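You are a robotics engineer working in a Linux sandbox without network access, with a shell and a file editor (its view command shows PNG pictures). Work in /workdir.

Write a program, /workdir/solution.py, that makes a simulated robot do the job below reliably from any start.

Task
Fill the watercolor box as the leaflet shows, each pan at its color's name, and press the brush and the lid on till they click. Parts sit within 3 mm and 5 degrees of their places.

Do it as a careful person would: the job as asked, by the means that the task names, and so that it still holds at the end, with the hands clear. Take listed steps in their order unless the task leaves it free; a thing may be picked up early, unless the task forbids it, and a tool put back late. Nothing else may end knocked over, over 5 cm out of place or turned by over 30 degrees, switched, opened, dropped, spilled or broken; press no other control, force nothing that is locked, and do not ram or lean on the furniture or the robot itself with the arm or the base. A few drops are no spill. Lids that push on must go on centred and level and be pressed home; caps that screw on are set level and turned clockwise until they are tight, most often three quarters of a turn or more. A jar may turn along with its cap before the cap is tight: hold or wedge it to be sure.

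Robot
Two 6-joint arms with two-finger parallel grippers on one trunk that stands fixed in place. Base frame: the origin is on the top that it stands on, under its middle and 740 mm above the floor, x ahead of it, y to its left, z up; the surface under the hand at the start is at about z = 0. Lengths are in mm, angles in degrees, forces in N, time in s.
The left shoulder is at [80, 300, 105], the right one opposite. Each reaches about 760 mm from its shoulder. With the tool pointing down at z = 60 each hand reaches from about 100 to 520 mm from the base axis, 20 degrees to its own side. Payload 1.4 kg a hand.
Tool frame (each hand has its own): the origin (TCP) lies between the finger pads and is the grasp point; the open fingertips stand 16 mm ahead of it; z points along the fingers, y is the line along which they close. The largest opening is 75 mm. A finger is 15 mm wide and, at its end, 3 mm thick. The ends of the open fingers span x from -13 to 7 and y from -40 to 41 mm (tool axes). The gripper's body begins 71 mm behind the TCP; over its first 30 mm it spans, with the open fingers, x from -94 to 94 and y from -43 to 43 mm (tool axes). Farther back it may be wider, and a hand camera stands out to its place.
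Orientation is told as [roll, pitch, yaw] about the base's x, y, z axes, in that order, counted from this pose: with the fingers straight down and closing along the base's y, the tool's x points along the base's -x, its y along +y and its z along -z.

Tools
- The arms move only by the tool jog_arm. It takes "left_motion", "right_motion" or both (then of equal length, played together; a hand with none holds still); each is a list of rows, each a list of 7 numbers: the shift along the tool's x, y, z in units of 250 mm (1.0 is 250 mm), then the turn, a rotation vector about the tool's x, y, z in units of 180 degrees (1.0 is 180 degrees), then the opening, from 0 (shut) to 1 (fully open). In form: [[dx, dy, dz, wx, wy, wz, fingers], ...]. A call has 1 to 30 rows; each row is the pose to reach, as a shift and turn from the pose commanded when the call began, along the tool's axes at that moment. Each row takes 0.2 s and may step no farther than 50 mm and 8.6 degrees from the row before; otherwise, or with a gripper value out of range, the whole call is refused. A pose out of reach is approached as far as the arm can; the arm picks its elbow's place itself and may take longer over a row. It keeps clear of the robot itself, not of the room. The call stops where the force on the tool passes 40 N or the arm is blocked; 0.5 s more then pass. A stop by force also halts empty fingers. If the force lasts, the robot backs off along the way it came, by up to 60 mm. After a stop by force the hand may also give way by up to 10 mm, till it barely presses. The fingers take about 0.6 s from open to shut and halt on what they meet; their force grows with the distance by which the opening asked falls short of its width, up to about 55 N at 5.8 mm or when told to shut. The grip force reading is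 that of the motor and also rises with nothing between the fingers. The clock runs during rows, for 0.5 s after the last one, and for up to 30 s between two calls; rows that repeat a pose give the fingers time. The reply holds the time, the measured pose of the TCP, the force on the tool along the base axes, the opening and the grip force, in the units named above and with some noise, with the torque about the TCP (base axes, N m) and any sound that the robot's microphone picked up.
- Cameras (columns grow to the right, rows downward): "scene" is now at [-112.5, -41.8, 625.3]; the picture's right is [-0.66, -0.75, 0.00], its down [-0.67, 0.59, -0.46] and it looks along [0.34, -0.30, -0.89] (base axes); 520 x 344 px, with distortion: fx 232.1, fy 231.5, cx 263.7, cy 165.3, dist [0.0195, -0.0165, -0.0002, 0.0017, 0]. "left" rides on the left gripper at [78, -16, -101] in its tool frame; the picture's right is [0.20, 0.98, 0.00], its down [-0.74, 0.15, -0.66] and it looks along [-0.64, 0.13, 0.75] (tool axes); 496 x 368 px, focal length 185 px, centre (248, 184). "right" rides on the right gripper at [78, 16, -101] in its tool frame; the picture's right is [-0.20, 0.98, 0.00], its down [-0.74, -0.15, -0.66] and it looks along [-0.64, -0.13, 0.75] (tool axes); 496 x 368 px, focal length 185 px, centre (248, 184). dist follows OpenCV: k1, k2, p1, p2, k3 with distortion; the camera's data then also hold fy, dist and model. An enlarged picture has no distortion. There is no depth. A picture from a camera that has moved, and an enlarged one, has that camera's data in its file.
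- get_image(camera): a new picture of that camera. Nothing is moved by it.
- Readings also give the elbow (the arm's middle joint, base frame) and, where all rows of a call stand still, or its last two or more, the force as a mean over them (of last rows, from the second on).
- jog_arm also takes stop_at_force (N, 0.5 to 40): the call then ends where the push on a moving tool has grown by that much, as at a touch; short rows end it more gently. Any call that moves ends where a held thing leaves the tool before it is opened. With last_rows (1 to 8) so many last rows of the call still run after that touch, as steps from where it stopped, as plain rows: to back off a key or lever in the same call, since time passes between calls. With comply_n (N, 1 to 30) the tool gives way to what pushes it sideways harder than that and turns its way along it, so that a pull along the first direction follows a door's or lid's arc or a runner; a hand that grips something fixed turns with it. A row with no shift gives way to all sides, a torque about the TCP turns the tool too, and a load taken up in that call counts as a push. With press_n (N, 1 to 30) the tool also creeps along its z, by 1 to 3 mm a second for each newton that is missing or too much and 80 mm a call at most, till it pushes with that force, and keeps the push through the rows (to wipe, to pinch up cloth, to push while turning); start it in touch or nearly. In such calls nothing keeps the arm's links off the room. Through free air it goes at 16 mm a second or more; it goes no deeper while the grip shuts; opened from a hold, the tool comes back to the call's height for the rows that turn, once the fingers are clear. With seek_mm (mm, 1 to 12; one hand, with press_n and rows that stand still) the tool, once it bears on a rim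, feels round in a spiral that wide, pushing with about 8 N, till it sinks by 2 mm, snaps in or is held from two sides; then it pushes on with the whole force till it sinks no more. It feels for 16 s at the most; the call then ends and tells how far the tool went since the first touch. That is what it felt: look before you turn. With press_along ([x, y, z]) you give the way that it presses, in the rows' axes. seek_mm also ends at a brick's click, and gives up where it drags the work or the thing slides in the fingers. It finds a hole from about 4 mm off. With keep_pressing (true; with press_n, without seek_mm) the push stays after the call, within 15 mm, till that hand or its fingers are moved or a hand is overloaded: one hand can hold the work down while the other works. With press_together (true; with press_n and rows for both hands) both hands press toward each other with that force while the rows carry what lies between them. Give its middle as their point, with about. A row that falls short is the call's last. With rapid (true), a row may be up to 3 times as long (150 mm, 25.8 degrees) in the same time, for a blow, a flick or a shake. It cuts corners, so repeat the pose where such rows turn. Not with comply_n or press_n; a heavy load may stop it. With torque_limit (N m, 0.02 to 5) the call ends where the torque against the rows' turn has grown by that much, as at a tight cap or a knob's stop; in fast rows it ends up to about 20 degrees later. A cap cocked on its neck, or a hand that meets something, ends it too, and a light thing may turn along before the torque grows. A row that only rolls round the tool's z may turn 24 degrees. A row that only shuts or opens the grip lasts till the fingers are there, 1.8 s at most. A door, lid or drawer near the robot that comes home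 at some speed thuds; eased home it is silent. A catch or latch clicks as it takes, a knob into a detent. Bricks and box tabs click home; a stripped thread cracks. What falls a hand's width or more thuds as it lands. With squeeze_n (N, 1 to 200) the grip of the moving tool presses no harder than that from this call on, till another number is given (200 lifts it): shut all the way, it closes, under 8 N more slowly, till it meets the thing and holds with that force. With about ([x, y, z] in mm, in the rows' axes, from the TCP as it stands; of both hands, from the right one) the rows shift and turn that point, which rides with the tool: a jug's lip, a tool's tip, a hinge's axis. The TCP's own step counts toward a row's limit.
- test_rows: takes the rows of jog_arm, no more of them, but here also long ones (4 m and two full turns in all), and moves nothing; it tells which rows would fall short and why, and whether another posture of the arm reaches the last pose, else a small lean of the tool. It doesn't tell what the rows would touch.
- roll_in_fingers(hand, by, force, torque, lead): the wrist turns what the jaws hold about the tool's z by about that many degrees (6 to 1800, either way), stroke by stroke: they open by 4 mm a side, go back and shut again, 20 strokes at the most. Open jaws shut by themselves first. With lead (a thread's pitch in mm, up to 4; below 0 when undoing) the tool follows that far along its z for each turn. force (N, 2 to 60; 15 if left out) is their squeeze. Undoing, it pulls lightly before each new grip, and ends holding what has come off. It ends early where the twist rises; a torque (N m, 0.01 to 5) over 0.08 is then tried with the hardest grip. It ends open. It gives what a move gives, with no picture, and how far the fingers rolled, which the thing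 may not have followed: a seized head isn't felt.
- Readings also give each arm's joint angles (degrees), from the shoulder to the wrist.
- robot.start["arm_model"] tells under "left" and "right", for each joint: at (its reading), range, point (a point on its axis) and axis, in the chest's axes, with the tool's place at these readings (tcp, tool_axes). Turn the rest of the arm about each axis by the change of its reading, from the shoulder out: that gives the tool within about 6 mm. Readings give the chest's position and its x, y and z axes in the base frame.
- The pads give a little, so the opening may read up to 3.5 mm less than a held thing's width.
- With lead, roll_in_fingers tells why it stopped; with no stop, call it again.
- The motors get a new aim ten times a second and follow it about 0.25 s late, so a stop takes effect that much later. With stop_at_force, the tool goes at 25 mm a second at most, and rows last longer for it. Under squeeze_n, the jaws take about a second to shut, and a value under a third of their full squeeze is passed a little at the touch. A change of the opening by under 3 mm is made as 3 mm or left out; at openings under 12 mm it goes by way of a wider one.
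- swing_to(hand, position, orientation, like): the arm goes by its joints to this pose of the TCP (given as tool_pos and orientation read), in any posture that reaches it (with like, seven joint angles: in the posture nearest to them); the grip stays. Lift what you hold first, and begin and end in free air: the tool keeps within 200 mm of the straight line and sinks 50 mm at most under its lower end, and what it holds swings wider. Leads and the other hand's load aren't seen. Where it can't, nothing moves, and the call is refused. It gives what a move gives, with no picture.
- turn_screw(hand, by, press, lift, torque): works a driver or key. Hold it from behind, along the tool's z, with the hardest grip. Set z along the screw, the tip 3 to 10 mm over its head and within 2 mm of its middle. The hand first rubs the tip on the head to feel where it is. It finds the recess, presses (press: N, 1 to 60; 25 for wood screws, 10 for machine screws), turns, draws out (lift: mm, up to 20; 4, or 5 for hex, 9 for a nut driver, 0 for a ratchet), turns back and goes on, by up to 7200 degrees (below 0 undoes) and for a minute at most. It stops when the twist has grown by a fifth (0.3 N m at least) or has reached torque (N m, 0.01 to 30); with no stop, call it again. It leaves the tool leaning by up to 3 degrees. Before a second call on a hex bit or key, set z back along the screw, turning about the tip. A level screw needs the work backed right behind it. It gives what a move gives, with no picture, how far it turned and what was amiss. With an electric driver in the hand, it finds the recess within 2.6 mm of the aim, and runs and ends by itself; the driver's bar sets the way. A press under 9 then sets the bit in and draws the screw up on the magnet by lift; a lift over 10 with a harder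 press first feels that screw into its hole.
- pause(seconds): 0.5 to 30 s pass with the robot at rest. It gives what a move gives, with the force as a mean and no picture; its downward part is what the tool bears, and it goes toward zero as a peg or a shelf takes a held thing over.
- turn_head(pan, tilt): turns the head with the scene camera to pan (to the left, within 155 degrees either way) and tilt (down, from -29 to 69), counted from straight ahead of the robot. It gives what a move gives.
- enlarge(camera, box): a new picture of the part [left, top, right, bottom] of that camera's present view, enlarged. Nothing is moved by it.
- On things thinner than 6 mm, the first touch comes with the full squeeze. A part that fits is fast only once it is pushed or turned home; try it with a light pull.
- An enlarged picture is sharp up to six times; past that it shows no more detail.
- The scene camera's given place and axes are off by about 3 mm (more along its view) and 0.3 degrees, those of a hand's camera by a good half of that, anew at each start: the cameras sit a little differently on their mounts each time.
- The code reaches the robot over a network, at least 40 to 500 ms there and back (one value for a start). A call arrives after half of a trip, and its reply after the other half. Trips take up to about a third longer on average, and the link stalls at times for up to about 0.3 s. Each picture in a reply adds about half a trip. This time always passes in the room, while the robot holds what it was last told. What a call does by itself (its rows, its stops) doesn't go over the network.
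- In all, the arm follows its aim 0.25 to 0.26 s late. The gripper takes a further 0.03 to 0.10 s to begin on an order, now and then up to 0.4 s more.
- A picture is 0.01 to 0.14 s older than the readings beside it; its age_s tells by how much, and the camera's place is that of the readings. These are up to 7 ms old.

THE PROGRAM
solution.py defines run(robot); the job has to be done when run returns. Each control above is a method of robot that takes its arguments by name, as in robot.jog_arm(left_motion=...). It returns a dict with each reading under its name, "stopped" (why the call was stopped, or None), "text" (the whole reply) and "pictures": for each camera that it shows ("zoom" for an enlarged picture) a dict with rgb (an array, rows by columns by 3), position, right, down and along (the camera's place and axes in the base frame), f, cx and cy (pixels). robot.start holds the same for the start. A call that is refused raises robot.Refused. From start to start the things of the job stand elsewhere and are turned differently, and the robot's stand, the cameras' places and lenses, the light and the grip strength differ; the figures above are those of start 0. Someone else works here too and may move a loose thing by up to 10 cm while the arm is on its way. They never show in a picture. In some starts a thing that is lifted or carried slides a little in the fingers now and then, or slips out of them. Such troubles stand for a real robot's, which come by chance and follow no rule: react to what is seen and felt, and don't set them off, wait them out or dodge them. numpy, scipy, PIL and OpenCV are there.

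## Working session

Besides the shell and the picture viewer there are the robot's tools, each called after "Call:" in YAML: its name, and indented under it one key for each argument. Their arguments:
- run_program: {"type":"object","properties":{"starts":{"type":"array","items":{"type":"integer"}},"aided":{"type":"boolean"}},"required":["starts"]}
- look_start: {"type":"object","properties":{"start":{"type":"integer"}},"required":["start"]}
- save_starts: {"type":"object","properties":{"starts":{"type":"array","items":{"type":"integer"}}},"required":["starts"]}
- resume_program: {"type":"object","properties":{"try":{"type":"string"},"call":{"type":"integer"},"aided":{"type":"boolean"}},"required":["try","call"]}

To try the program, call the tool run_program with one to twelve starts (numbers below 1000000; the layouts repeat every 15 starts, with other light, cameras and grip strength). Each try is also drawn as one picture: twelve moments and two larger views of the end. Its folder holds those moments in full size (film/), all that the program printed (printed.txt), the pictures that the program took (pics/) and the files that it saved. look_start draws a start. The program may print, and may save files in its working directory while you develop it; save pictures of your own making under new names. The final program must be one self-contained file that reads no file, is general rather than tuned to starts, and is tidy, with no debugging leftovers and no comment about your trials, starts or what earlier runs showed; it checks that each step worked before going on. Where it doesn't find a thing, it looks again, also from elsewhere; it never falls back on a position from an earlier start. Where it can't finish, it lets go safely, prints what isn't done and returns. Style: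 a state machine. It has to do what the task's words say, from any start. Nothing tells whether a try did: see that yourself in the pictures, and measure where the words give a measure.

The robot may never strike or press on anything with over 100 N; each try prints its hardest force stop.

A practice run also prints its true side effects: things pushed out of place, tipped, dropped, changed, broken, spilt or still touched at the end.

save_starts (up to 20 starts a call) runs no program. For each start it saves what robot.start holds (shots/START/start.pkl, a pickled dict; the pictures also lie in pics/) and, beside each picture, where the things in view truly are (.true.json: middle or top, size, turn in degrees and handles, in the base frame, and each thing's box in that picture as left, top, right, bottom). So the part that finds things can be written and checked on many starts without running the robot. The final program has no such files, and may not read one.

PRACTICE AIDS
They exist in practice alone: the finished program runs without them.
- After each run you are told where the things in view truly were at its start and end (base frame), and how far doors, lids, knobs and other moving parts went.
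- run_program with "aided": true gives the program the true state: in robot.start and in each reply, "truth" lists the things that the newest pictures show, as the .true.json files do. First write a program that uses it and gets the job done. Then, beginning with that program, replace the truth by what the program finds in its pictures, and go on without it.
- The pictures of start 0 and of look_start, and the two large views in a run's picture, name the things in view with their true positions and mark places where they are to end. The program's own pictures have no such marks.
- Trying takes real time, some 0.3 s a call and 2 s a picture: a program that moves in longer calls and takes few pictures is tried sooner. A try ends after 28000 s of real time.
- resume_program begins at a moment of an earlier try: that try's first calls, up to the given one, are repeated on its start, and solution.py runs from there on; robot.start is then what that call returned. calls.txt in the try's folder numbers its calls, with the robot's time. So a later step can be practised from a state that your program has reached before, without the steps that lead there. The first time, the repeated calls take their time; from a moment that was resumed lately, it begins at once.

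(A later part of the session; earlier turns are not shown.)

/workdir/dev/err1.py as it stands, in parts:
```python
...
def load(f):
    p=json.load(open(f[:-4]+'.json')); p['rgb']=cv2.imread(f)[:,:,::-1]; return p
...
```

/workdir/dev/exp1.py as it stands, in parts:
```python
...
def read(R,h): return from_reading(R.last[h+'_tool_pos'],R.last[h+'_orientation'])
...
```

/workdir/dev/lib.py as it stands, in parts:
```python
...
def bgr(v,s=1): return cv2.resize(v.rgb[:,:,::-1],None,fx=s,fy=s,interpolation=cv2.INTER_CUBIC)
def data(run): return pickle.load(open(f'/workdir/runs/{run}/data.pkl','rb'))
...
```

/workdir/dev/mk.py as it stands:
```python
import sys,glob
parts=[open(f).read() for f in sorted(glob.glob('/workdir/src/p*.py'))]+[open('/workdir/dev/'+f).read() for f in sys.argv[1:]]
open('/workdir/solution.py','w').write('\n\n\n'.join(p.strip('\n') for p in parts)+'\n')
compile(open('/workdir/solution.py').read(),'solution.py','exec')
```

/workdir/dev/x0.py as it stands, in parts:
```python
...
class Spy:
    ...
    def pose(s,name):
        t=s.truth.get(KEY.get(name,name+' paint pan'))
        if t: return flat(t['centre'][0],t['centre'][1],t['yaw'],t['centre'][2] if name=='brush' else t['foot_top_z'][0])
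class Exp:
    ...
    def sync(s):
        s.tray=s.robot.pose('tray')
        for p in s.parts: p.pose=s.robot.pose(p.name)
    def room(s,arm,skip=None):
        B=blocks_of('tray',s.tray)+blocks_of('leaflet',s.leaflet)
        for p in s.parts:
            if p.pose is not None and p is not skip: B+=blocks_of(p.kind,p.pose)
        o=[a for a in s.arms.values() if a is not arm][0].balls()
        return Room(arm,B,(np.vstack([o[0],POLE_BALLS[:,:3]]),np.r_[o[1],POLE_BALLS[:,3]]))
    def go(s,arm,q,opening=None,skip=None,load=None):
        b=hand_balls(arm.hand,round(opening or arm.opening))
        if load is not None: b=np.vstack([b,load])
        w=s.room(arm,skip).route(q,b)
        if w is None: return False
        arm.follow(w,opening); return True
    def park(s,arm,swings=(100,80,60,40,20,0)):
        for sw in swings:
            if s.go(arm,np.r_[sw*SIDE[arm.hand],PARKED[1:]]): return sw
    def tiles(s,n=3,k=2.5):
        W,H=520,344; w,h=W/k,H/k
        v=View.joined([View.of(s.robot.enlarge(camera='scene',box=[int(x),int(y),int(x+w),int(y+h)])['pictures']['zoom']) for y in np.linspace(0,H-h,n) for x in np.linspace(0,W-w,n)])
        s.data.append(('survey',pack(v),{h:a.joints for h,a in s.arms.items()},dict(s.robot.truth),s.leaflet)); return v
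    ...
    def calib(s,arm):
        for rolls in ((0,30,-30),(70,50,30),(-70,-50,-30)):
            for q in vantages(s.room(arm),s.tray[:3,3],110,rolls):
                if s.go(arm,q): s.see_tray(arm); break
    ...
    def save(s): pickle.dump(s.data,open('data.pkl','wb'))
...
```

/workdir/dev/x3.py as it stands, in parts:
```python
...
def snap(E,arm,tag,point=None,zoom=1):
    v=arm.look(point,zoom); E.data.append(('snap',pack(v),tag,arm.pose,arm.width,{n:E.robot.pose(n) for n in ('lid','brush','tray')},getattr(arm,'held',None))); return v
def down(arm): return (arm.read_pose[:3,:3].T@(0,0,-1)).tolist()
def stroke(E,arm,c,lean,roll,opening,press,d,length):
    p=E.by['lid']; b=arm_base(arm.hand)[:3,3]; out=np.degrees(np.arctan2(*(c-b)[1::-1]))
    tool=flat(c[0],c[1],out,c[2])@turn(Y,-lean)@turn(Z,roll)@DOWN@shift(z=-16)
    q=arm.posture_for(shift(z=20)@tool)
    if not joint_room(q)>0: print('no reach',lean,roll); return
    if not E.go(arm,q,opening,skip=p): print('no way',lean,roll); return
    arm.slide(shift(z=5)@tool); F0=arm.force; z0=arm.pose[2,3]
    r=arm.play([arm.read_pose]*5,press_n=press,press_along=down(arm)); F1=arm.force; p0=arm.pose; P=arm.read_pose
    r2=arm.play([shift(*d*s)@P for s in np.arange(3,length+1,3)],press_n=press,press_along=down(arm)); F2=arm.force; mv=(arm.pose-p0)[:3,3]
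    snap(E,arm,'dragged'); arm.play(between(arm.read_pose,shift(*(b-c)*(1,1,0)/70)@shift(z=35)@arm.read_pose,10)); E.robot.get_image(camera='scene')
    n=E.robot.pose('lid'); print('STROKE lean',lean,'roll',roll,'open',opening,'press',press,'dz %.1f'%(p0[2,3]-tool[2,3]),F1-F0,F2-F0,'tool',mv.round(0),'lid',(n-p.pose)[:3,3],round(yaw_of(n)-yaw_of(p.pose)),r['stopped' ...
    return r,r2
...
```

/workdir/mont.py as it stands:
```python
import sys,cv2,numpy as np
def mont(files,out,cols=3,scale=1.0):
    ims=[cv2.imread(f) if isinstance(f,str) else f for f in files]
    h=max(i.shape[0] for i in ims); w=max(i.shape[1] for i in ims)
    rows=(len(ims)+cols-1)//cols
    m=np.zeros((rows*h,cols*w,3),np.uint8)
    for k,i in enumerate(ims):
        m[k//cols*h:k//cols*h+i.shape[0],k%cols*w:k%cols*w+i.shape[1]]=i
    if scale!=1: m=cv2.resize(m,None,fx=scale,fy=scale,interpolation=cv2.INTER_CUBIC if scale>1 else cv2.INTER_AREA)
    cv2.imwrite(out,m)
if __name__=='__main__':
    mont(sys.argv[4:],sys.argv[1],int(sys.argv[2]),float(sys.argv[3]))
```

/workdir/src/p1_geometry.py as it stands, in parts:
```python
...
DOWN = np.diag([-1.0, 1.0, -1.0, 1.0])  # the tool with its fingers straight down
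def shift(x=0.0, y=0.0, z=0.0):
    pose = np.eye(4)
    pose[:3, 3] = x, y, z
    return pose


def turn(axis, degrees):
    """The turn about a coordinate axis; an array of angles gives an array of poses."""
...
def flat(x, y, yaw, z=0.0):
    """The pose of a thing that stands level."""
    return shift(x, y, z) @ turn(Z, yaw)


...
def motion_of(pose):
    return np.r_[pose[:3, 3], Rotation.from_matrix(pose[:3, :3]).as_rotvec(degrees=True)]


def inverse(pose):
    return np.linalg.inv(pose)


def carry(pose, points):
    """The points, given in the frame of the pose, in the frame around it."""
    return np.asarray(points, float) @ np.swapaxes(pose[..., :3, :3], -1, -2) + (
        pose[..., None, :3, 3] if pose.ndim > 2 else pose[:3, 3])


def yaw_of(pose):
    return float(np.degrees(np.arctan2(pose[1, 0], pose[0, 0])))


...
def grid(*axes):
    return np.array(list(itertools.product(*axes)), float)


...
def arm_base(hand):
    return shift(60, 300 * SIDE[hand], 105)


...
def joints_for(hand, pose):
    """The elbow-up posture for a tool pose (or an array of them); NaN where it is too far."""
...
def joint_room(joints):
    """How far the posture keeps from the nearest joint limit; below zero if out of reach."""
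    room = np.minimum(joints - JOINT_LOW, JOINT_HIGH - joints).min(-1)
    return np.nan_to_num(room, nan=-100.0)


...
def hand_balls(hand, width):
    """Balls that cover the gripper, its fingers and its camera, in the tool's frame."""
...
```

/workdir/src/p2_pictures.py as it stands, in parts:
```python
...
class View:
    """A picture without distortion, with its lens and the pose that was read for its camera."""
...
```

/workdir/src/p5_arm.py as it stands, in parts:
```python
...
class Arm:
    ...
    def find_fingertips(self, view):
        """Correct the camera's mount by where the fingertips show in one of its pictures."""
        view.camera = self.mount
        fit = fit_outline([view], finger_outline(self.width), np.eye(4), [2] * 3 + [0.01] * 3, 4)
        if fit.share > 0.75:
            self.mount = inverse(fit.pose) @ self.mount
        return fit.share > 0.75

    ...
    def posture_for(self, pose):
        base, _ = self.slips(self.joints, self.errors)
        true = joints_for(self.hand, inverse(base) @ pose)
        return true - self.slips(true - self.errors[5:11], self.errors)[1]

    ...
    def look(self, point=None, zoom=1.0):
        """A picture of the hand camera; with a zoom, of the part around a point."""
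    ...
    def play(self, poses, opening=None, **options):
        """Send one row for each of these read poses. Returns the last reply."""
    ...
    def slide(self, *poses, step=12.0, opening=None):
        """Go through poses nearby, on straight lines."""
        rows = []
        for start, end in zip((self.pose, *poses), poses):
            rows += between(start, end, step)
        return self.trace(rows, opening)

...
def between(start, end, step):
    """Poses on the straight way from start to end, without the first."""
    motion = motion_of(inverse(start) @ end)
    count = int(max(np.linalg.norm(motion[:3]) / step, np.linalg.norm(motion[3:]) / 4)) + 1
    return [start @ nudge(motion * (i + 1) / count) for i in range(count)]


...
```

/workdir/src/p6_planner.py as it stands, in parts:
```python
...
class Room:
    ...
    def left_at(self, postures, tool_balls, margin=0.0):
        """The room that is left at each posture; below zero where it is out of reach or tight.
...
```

Call:
run_program:
  starts: [2,4,6,7]
  aided: true

```text
start 2: the program ran to its end; ended at 51 s after 41 calls; force stops 0; side effects: none; picture: runs/013_start2/film.png
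truly, at the start (base frame, mm): watercolor tray middle [485.0, -132.0, 14.0], turned -109.0 degrees; yellow paint pan middle [235.0, -24.0, 7.0], turned -7.0 degrees; orange paint pan middle [328.0, -46.0, 7.0], turned 171.0 degrees; red paint pan middle [123.0, -8.0, 7.0], turned -13.0 degrees; pink paint pan middle [208.0, 88.0, 7.0], turned 2.0 degrees; purple paint pan middle [89.0, -90.0, 7.0], turned -86.0 degrees; blue paint pan middle [436.0, 77.0, 7.0], turned -9.0 degrees; teal paint pan middle [338.0, 113.0, 7.0], turned -14.0 degrees; green paint pan middle [338.0, 41.0, 7.0], turned -179.0 degrees; brown paint pan middle [282.0, -152.0, 7.0], turned -16.0 degrees; black paint pan middle [183.0, -22.0, 7.0], turned -10.0 degrees; amber vial middle [199.0, 209.0, 15.0], turned -163.0 degrees; steel water cup middle [435.0, 134.0, 14.0], turned 83.0 degrees; square mixing dish middle [250.0, 278.0, 9.0], turned 98.0 degrees; travel brush middle [566.0, 114.0, 17.0], turned 23.0 degrees; clear lid middle [796.0, -121.0, 30.0], turned 50.0 degrees
truly, at the end (base frame, mm): watercolor tray middle [485.0, -132.0, 14.0], turned -109.0 degrees; yellow paint pan middle [235.0, -24.0, 7.0], turned -7.0 degrees; orange paint pan middle [328.0, -46.0, 7.0], turned 171.0 degrees; red paint pan middle [123.0, -8.0, 7.0], turned -13.0 degrees; pink paint pan middle [208.0, 88.0, 7.0], turned 2.0 degrees; purple paint pan middle [89.0, -90.0, 7.0], turned -86.0 degrees; blue paint pan middle [436.0, 77.0, 7.0], turned -9.0 degrees; teal paint pan middle [338.0, 113.0, 7.0], turned -14.0 degrees; green paint pan middle [338.0, 41.0, 7.0], turned -179.0 degrees; brown paint pan middle [282.0, -152.0, 7.0], turned -16.0 degrees; black paint pan middle [183.0, -22.0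, 7.0], turned -10.0 degrees; amber vial middle [199.0, 209.0, 15.0], turned -163.0 degrees; steel water cup middle [435.0, 134.0, 14.0], turned 83.0 degrees; square mixing dish middle [250.0, 278.0, 9.0], turned 98.0 degrees; travel brush middle [566.0, 114.0, 17.0], turned 23.0 degrees; clear lid middle [798.0, -155.0, 30.0], turned 59.0 degrees
485
 w 0.9
corner dist 623 lean 40 D 0 way 70 dz -1.8 [-1.4  0.7 -0.6] [-1.2 -0.3 -1.3] tool [ -5. -39.   3.] lid [15.  2.] [15.  2.] 2 None 0.0
tip0 no pose 648.1583944140018
tip dist 648 lean 40 D 15 way 70 dz -4.3 [5.4 0.2 6.3] [12.4  4.8  5.1] tool [ -3. -49.  -1.] lid [ -5. -30.] [-13. -36.] 7 None 0.0
pad dist 625 lean 40 D 8 way 0 dz -5.3 [-4.7 -0.5  0. ] [ 0.5  0.9 -2.6] tool [-50.  -7.  -7.] lid [0. 0.] [0. 0.] 0 None 34.1
real 69

start 4: the program ran to its end; ended at 68 s after 48 calls; force stops 1, the hardest at 40 N; side effects: none; picture: runs/013_start4/film.png
truly, at the start (base frame, mm): watercolor tray middle [503.0, -43.0, 14.0], turned 3.0 degrees; yellow paint pan middle [261.0, 21.0, 7.0], turned 17.0 degrees; orange paint pan middle [255.0, -67.0, 7.0], turned -18.0 degrees; red paint pan middle [92.0, 121.0, 7.0], turned -107.0 degrees; pink paint pan middle [166.0, 50.0, 7.0], turned 99.0 degrees; purple paint pan middle [213.0, -175.0, 7.0], turned 117.0 degrees; blue paint pan middle [377.0, 112.0, 7.0], turned -41.0 degrees; teal paint pan middle [298.0, 92.0, 7.0], turned 89.0 degrees; green paint pan middle [321.0, -53.0, 7.0], turned -34.0 degrees; brown paint pan middle [334.0, -215.0, 7.0], turned -112.0 degrees; black paint pan middle [316.0, 41.0, 7.0], turned -18.0 degrees; amber vial middle [285.0, 137.0, 15.0], turned 15.0 degrees; steel water cup middle [420.0,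 -163.0, 14.0], turned -75.0 degrees; square mixing dish middle [105.0, -48.0, 9.0], turned 77.0 degrees; travel brush middle [605.0, 118.0, 17.0], turned -29.0 degrees; clear lid middle [785.0, -20.0, 30.0], turned 83.0 degrees
truly, at the end (base frame, mm): watercolor tray middle [503.0, -43.0, 14.0], turned 3.0 degrees; yellow paint pan middle [261.0, 21.0, 7.0], turned 17.0 degrees; orange paint pan middle [255.0, -67.0, 7.0], turned -18.0 degrees; red paint pan middle [92.0, 121.0, 7.0], turned -107.0 degrees; pink paint pan middle [166.0, 50.0, 7.0], turned 99.0 degrees; purple paint pan middle [213.0, -175.0, 7.0], turned 117.0 degrees; blue paint pan middle [377.0, 112.0, 7.0], turned -41.0 degrees; teal paint pan middle [298.0, 92.0, 7.0], turned 89.0 degrees; green paint pan middle [321.0, -53.0, 7.0], turned -34.0 degrees; brown paint pan middle [334.0, -215.0, 7.0], turned -112.0 degrees; black paint pan middle [316.0, 41.0, 7.0], turned -18.0 degrees; amber vial middle [285.0, 137.0, 15.0], turned 15.0 degrees; steel water cup middle [420.0, -163.0, 14.0], turned -75.0 degrees; square mixing dish middle [105.0, -48.0, 9.0], turned 77.0 degrees; travel brush middle [605.0, 118.0, 17.0], turned -29.0 degrees; clear lid middle [789.0, -23.0, 30.0], turned 84.0 degrees
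503
tip dist 678 lean 45 D 12 way 60 dz -3.3 [1.3 1.1 3.2] [13.2  4.7 -1.6] tool [-24. -61. -15.] lid [ 0. -1.] [ 0. -1.] 0 None 0.0
tip dist 677 lean 45 D 25 way 60 dz -5.6 [-9.7 -3.1  7.3] [-12.7  -4.2   0.9] tool [-13. -35.  -9.] lid [3. 1.] [3. 1.] 1 stopped in row 9 (right hand): the force on the tool passed its limit at 40 N (the readings are from after the stop); the commanded pose is now the measured one 0.0
pad dist 673 lean 40 D 12 way 30 dz -5.0 [-16.5  -4.1   1.7] [-4.9  0.8  0.5] tool [-47. -39.  -9.] lid [-1. -3.] [-1. -3.] 0 None 33.8
tip dist 680 lean 45 D 25 way 0 dz -4.9 [0.4 1.5 3.4] [ 2.5  1.2 -2.3] tool [-80. -19. -31.] lid [2. 0.] [2. 0.] 0 None 0.0
real 89

start 6: the program ran to its end; ended at 82 s after 64 calls; force stops 0; side effects: none; picture: runs/013_start6/film.png
truly, at the start (base frame, mm): watercolor tray middle [508.0, -145.0, 14.0], turned 74.0 degrees; yellow paint pan middle [254.0, 7.0, 7.0], turned -137.0 degrees; orange paint pan middle [243.0, -83.0, 7.0], turned -20.0 degrees; red paint pan middle [167.0, 90.0, 7.0], turned 95.0 degrees; pink paint pan middle [92.0, 24.0, 7.0], turned 81.0 degrees; purple paint pan middle [242.0, -137.0, 7.0], turned 76.0 degrees; blue paint pan middle [343.0, 133.0, 7.0], turned -59.0 degrees; teal paint pan middle [340.0, 66.0, 7.0], turned -6.0 degrees; green paint pan middle [346.0, -34.0, 7.0], turned -20.0 degrees; brown paint pan middle [317.0, -138.0, 7.0], turned -63.0 degrees; black paint pan middle [193.0, 17.0, 7.0], turned 10.0 degrees; amber vial middle [182.0, -144.0, 15.0], turned -66.0 degrees; steel water cup middle [409.0, 110.0, 14.0], turned -33.0 degrees; square mixing dish middle [239.0, 149.0, 9.0], turned 10.0 degrees; travel brush middle [534.0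, 63.0, 17.0], turned 1.0 degrees; clear lid middle [785.0, -134.0, 30.0], turned -142.0 degrees
truly, at the end (base frame, mm): watercolor tray middle [508.0, -145.0, 14.0], turned 74.0 degrees; yellow paint pan middle [254.0, 7.0, 7.0], turned -137.0 degrees; orange paint pan middle [243.0, -83.0, 7.0], turned -20.0 degrees; red paint pan middle [167.0, 90.0, 7.0], turned 95.0 degrees; pink paint pan middle [92.0, 24.0, 7.0], turned 81.0 degrees; purple paint pan middle [242.0, -137.0, 7.0], turned 76.0 degrees; blue paint pan middle [343.0, 133.0, 7.0], turned -59.0 degrees; teal paint pan middle [340.0, 66.0, 7.0], turned -6.0 degrees; green paint pan middle [346.0, -34.0, 7.0], turned -20.0 degrees; brown paint pan middle [317.0, -138.0, 7.0], turned -63.0 degrees; black paint pan middle [193.0, 17.0, 7.0], turned 10.0 degrees; amber vial middle [182.0, -144.0, 15.0], turned -66.0 degrees; steel water cup middle [409.0, 110.0, 14.0], turned -33.0 degrees; square mixing dish middle [239.0, 149.0, 9.0], turned 10.0 degrees; travel brush middle [534.0, 63.0, 17.0], turned 1.0 degrees; clear lid middle [767.0, -253.0, 30.0], turned -134.0 degrees
508
 w 0.0
wedge dist 608 lean 40 D 0 way 70 dz -1.8 [ 3.7  2.1 -2.2] [ 6.5  2.4 -1.7] tool [ -4. -42.   0.] lid [8. 1.] [8. 1.] -1 None 0.0
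tip dist 623 lean 30 D 8 way 70 dz -6.9 [-3.9  0.  -0.9] [ 1.4 -0.2 -0.5] tool [ -7. -59.  -0.] lid [-15. -82.] [-15. -83.] 3 None 0.0
tip dist 596 lean 25 D 20 way 70 dz -8.0 [-9.8 -2.4  9.4] [-9.4  1.6  8. ] tool [  7. -43.  -2.] lid [ 10. -26.] [ -2. -33.] 7 None 0.0
 w 0.8
corner dist 588 lean 30 D 0 way 0 dz -1.4 [-3.2  0.3  0.5] [0.3 1.1 0.1] tool [-40.   0.  -1.] lid [17.  2.] [17.  2.] 1 None 0.8
pad dist 604 lean 40 D 15 way 0 dz -7.8 [ 1.4 -0.4  2.7] [ 3.7  1.2 -1.2] tool [-55.  -2.  -9.] lid [-26.  -6.] [-26.  -6.] -2 None 33.2
real 106

start 7: the program ran to its end; ended at 65 s after 42 calls; force stops 0; side effects: none; picture: runs/013_start7/film.png
truly, at the start (base frame, mm): watercolor tray middle [523.0, -121.0, 14.0], turned 143.0 degrees; yellow paint pan middle [376.0, 64.0, 7.0], turned 63.0 degrees; orange paint pan middle [234.0, -151.0, 7.0], turned -157.0 degrees; red paint pan middle [167.0, 48.0, 7.0], turned -19.0 degrees; pink paint pan middle [103.0, -20.0, 7.0], turned -11.0 degrees; purple paint pan middle [179.0, -262.0, 7.0], turned -75.0 degrees; blue paint pan middle [347.0, 121.0, 7.0], turned 167.0 degrees; teal paint pan middle [219.0, 57.0, 7.0], turned -28.0 degrees; green paint pan middle [313.0, 46.0, 7.0], turned -6.0 degrees; brown paint pan middle [341.0, -29.0, 7.0], turned 95.0 degrees; black paint pan middle [208.0, -20.0, 7.0], turned -34.0 degrees; amber vial middle [273.0, -14.0, 15.0], turned -178.0 degrees; steel water cup middle [464.0, 87.0, 14.0], turned 91.0 degrees; square mixing dish middle [267.0, 239.0, 9.0], turned -10.0 degrees; travel brush middle [576.0, 102.0, 17.0], turned -30.0 degrees; clear lid middle [776.0, 21.0, 30.0], turned 86.0 degrees
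truly, at the end (base frame, mm): watercolor tray middle [523.0, -122.0, 14.0], turned 142.0 degrees; yellow paint pan middle [376.0, 64.0, 7.0], turned 63.0 degrees; orange paint pan middle [234.0, -151.0, 7.0], turned -157.0 degrees; red paint pan middle [167.0, 48.0, 7.0], turned -19.0 degrees; pink paint pan middle [103.0, -20.0, 7.0], turned -11.0 degrees; purple paint pan middle [179.0, -262.0, 7.0], turned -75.0 degrees; blue paint pan middle [347.0, 121.0, 7.0], turned 167.0 degrees; teal paint pan middle [219.0, 57.0, 7.0], turned -28.0 degrees; green paint pan middle [313.0, 46.0, 7.0], turned -6.0 degrees; brown paint pan middle [341.0, -29.0, 7.0], turned 95.0 degrees; black paint pan middle [208.0, -20.0, 7.0], turned -34.0 degrees; amber vial middle [273.0, -14.0, 15.0], turned -178.0 degrees; steel water cup middle [464.0, 87.0, 14.0], turned 91.0 degrees; square mixing dish middle [267.0, 239.0, 9.0], turned -10.0 degrees; travel brush middle [576.0, 102.0, 17.0], turned -30.0 degrees; clear lid middle [769.0, 13.0, 30.0], turned 85.0 degrees
523
pad dist 676 lean 45 D 12 way 70 dz -7.7 [7.4 2.8 1. ] [ 7.6  5.2 -1.3] tool [ -6. -51.  -1.] lid [ 0. -1.] [ 0. -1.] 0 None 34.1
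pad no pose 676.0407341920649
 w 0.0
wedge dist 678 lean 45 D 0 way 40 dz -3.3 [ 4.   2.2 -0.5] [ 1.6  1.  -0.6] tool [-22. -35.   3.] lid [4. 2.] [4. 2.] 1 None 0.0
tip dist 691 lean 50 D 35 way 0 dz -10.0 [-4.  -1.4  5.3] [-2.4 -1.   0.9] tool [-73. -23. -30.] lid [-11.  -9.] [-11.  -9.] -2 None 0.0
real 86
```

```bash
cd /workdir/dev; cat > t.py <<'EOF'
from lib import *
D=data('007_start10'); d=[d for d in D if d[0]=='survey'][0]; v=View(*d[1])
for k in d[3]:
    if 'pan' not in k: print(d[3][k])
print(d[4])
ims=[cv2.resize(bgr(v)[230:400,470:640],None,fx=4,fy=4,interpolation=cv2.INTER_CUBIC)]
print([x[0] for x in D])
for f in sorted(glob.glob('/workdir/runs/007_start10/pics/*.true.json')):
    for t in json.load(open(f))['things']:
        if 'brush' in t['name']: print(f[-25:],t)
for x in D:
    if x[0]=='tray': ims.append(cv2.resize(bgr(View(*x[1])),None,fx=1.85,fy=1.85))
mont(ims[:4],'/workdir/pics/m.png',2,1)
for dist in (620,660,690):
    print(dist,[(lean,joints_for('right',flat(60+dist,-300,0,40)@turn(Y,-lean)@turn(Z,90)@DOWN@shift(z=-16))[1:4].round().tolist()) for lean in (40,50,55,60,65,70)])
EOF
python3 t.py; ls ../runs/007_start10/pics | head -30
```

```text
{'name': 'watercolor tray', 'centre': [457.0, -87.0, 14.0], 'size': [262.0, 142.0, 28.0], 'yaw': -108.0, 'tilt': 0, 'foot_top_z': [0.0, 28.0]}
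{'name': 'amber vial', 'centre': [358.0, 113.0, 15.0], 'size': [20.0, 20.0, 30.0], 'yaw': -35.0, 'tilt': 0, 'foot_top_z': [0.0, 30.0]}
{'name': 'steel water cup', 'centre': [271.0, -18.0, 14.0], 'size': [38.0, 38.0, 28.0], 'yaw': -121.0, 'tilt': 0, 'foot_top_z': [0.0, 28.0]}
{'name': 'square mixing dish', 'centre': [197.0, 232.0, 9.0], 'size': [44.0, 44.0, 18.0], 'yaw': 154.0, 'tilt': 0, 'foot_top_z': [0.0, 18.0]}
{'name': 'clear lid', 'centre': [752.0, 42.0, 30.0], 'size': [261.0, 141.0, 60.0], 'yaw': 7.0, 'tilt': 0, 'foot_top_z': [0.0, 60.0]}
{'name': 'leaflet', 'centre': [588.0, 252.0, 143.0], 'size': [420.0, 193.0, 265.0], 'yaw': 10.0, 'tilt': 7, 'foot_top_z': [0.0, 286.0]}
{'name': 'travel brush', 'centre': [495.0, 129.0, 17.0], 'size': [150.0, 10.0, 10.0], 'yaw': 5.0, 'tilt': 9, 'foot_top_z': [11.0, 24.0]}
[[  0.99  -0.17   0.   617.49]
 [  0.17   0.99   0.   141.92]
 [  0.     0.     1.     0.  ]
 [  0.     0.     0.     1.  ]]
['survey', 'tray', 'tray', 'tray', 'orange', 'pink', 'yellow', 'red', 'purple', 'teal', 'brown', 'blue', 'green', 'black', 'vial', 'dish', 'cup', 'brush', 'lid', 'survey']
620 [(40, [46.0, 69.0, 25.0]), (50, [41.0, 86.0, 3.0]), (55, [40.0, 92.0, -7.0]), (60, [40.0, 97.0, -17.0]), (65, [41.0, 101.0, -27.0]), (70, [42.0, 105.0, -37.0])]
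660 [(40, [58.0, 47.0, 35.0]), (50, [50.0, 69.0, 10.0]), (55, [48.0, 77.0, -0.0]), (60, [48.0, 83.0, -11.0]), (65, [48.0, 88.0, -21.0]), (70, [49.0, 92.0, -30.0])]
690 [(40, [nan, nan, nan]), (50, [59.0, 53.0, 18.0]), (55, [56.0, 63.0, 6.0]), (60, [54.0, 71.0, -5.0]), (65, [54.0, 76.0, -15.0]), (70, [55.0, 80.0, -25.0])]
000_left.json
000_left.png
000_right.json
000_right.png
000_scene.json
000_scene.png
005_zoom.json
005_zoom.png
006_zoom.json
006_zoom.png
007_zoom.json
007_zoom.png
008_zoom.json
008_zoom.png
009_zoom.json
009_zoom.png
010_zoom.json
010_zoom.png
011_zoom.json
011_zoom.png
012_zoom.json
012_zoom.png
013_zoom.json
013_zoom.png
017_right.json
017_right.png
020_right.json
020_right.png
023_right.json
023_right.png
```

View /workdir/pics/m.png

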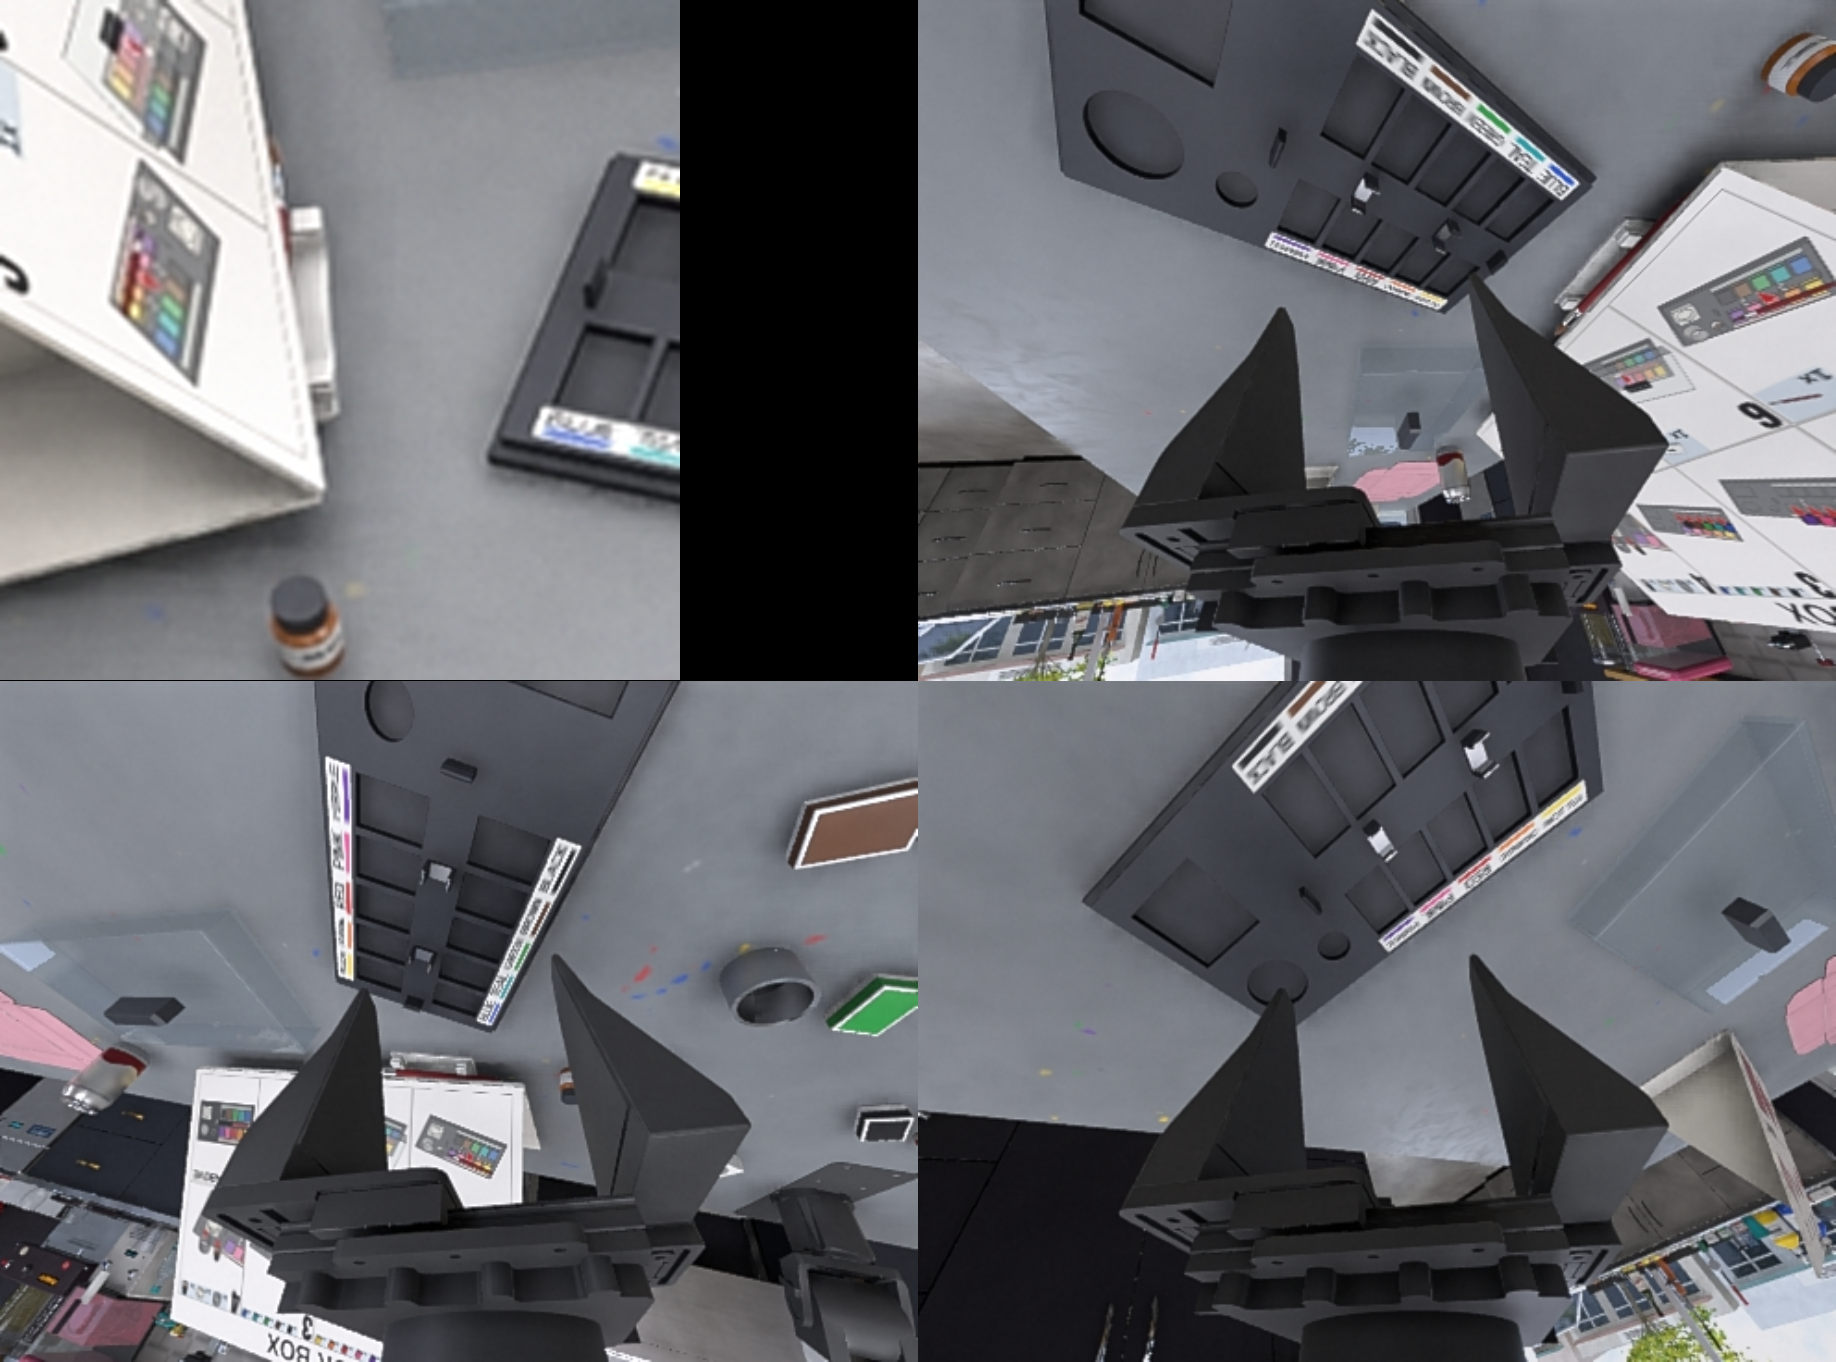

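```bash
cd /workdir/dev; python3 - <<'EOF'
s=open('x3.py').read()
s=s[:s.index('def stroke')]+'''
def attempt(E,arm,press,way,length,lean0):
    p=E.by['lid']; E.robot.get_image(camera='scene'); p.pose=E.robot.pose('lid'); b=arm_base(arm.hand)[:3,3]
    c=min(carry(p.pose,grid((-108,108),(-48,48),(40,))),key=lambda c:np.linalg.norm(c-b)); out=np.degrees(np.arctan2(*(c-b)[1::-1]))
    best=None
    for lean in (20,25,30,35,40,45,50,55,60,65):
        for sg in (1,-1):
            tool=flat(c[0],c[1],out,c[2])@turn(Y,-lean)@turn(Z,90*sg)@DOWN@shift(z=-16)
            q=arm.posture_for(np.array([shift(z=30)@tool,tool]))
            if best is None and joint_room(q).min()>8 and q[:,2].min()>lean0 and E.room(arm,p).left_at(q,hand_balls(arm.hand,0)).min()>0: best=lean,tool,q
    if best is None: print('no pose',np.hypot(*(c-b)[:2])); return
    lean,tool,q=best
    if not E.go(arm,q[0],0): print('no way'); return
    arm.slide(shift(z=2)@tool); F0=arm.force; snap(E,arm,'drag hover')
    d=(b-c)*(1,1,0); d/=np.linalg.norm(d); d=turn(Z,way)[:3,:3]@d; P=arm.read_pose; p0=arm.pose
    r=arm.play([P]*8+[shift(*d*s)@P for s in np.linspace(0,length,13)[1:]],press_n=press,press_along=down(arm))
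    F2=arm.force; mv=(arm.pose-p0)[:3,3]; snap(E,arm,'dragged'); E.robot.get_image(camera='scene'); m=E.robot.pose('lid')
    arm.play(between(arm.read_pose,shift(z=45)@arm.read_pose,10)); E.robot.get_image(camera='scene')
    n=E.robot.pose('lid'); loc=carry(inverse(p.pose),c)
    print('dist %d'%np.hypot(*(c-b)[:2]),'lean',lean,'press',press,'way',way,F2-F0,'tool',mv.round(0),'spot',(carry(m,loc)-c)[:2].round(),(carry(n,loc)-c)[:2].round(),round(yaw_of(n)-yaw_of(p.pose)),r['stopped'])
def rows_test(E,arm):
    b=arm_base(arm.hand)[:3,3]; out=[]
    assert E.go(arm,arm.posture_for(flat(b[0]+230,b[1],0,110)@DOWN))
    for roll in (0,50,-50,100,-100):
      for lean,side in ((0,0),(-15,0),(-30,0),(15,0),(0,25),(0,-25)):
        for z in (12,70):
            T=np.array([flat(b[0]+r,b[1],0,z)@turn(X,side)@turn(Y,-lean)@turn(Z,roll)@DOWN@shift(z=-16) for r in np.arange(260,39,-10)]); q=joints_for(arm.hand,T); ok=joint_room(q)>0
            if not ok.any(): continue
            rows=[[*(motion_of(inverse(arm.read_pose)@x)/((250,)*3+(180,)*3)).tolist(),0.5] for x in T[ok]]
            r=E.robot.test_rows(**{arm.hand+'_motion':rows}); out.append((roll,lean,side,z,q[ok],r['text']))
    pickle.dump(out,open('rows.pkl','wb'))
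def run(robot):
    E=Exp(robot); t0=time.time(); x=round(E.tray[0,3])
    try:
        E.tiles()
        for a in E.arms.values(): a.find_fingertips(a.look(carry(a.pose,(0,0,8)),2.5)); print(E.park(a,(0,)),end=' ')
        E.tiles()
        for a in E.arms.values(): snap(E,a,'parked')
        arm=E.arms['right']
        if x==293: rows_test(E,arm)
        V={503:[(12,65,60,70),(20,65,60,70),(15,20,50,70)],523:[(20,70,60,65),(12,70,60,65),(25,20,50,65)],485:[(8,70,60,70),(15,70,60,90),(15,0,50,70)],457:[(15,70,60,70),(10,0,40,70)]}.get(x)
        if V:
            E.calib(arm); E.sync()
            for v in V:
                try: attempt(E,arm,*v)
                except Trouble as e: print(v,e)
        robot.turn_head(pan=150,tilt=-20); robot.get_image(camera='scene')
    finally:
        E.save(); print('real',round(time.time()-t0))
'''
open('x5.py','w').write(s)
EOF
python3 mk.py x0.py x5.py; tail -c +1800 ../runs/012_start0/printed.txt | cut -c1-260 | head -5
```

```text
s': {}}
60 -20 [ 33.  -9. 141.  66.  -3. -44.] {'stopped': None, 'text': "right hand would fall short: row 1, 2 (row 1: the arm would meet the robot's body; short by 6.0 mm and 5.0 degrees; another posture of the arm reaches the last pose)", 'right hand would fall sho
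-60 0 [  1. -35. 151.  63.   2.  45.] {'stopped': None, 'text': "right hand would fall short: row 1, 2 (row 1: the arm would meet the robot's body; short by 22.0 mm and 4.0 degrees; no clear posture reaches the last pose from here; it does with the tool turned
-60 -20 [  7.  -9. 142.  66.   6.  52.] {'stopped': None, 'text': "right hand would fall short: row 1, 2 (row 1: the arm would meet the robot's body; short by 8.0 mm and 2.0 degrees; another posture of the arm reaches the last pose)", 'right hand would fall sh
STROKE lean 0 roll 0 open 0 press 4 dz -1.7 [-0.4 -0.9  5. ] [-4.7 -0.4  4.2] tool [ 9.  7. -0.] lid [2. 2. 0.] 0 None None
```

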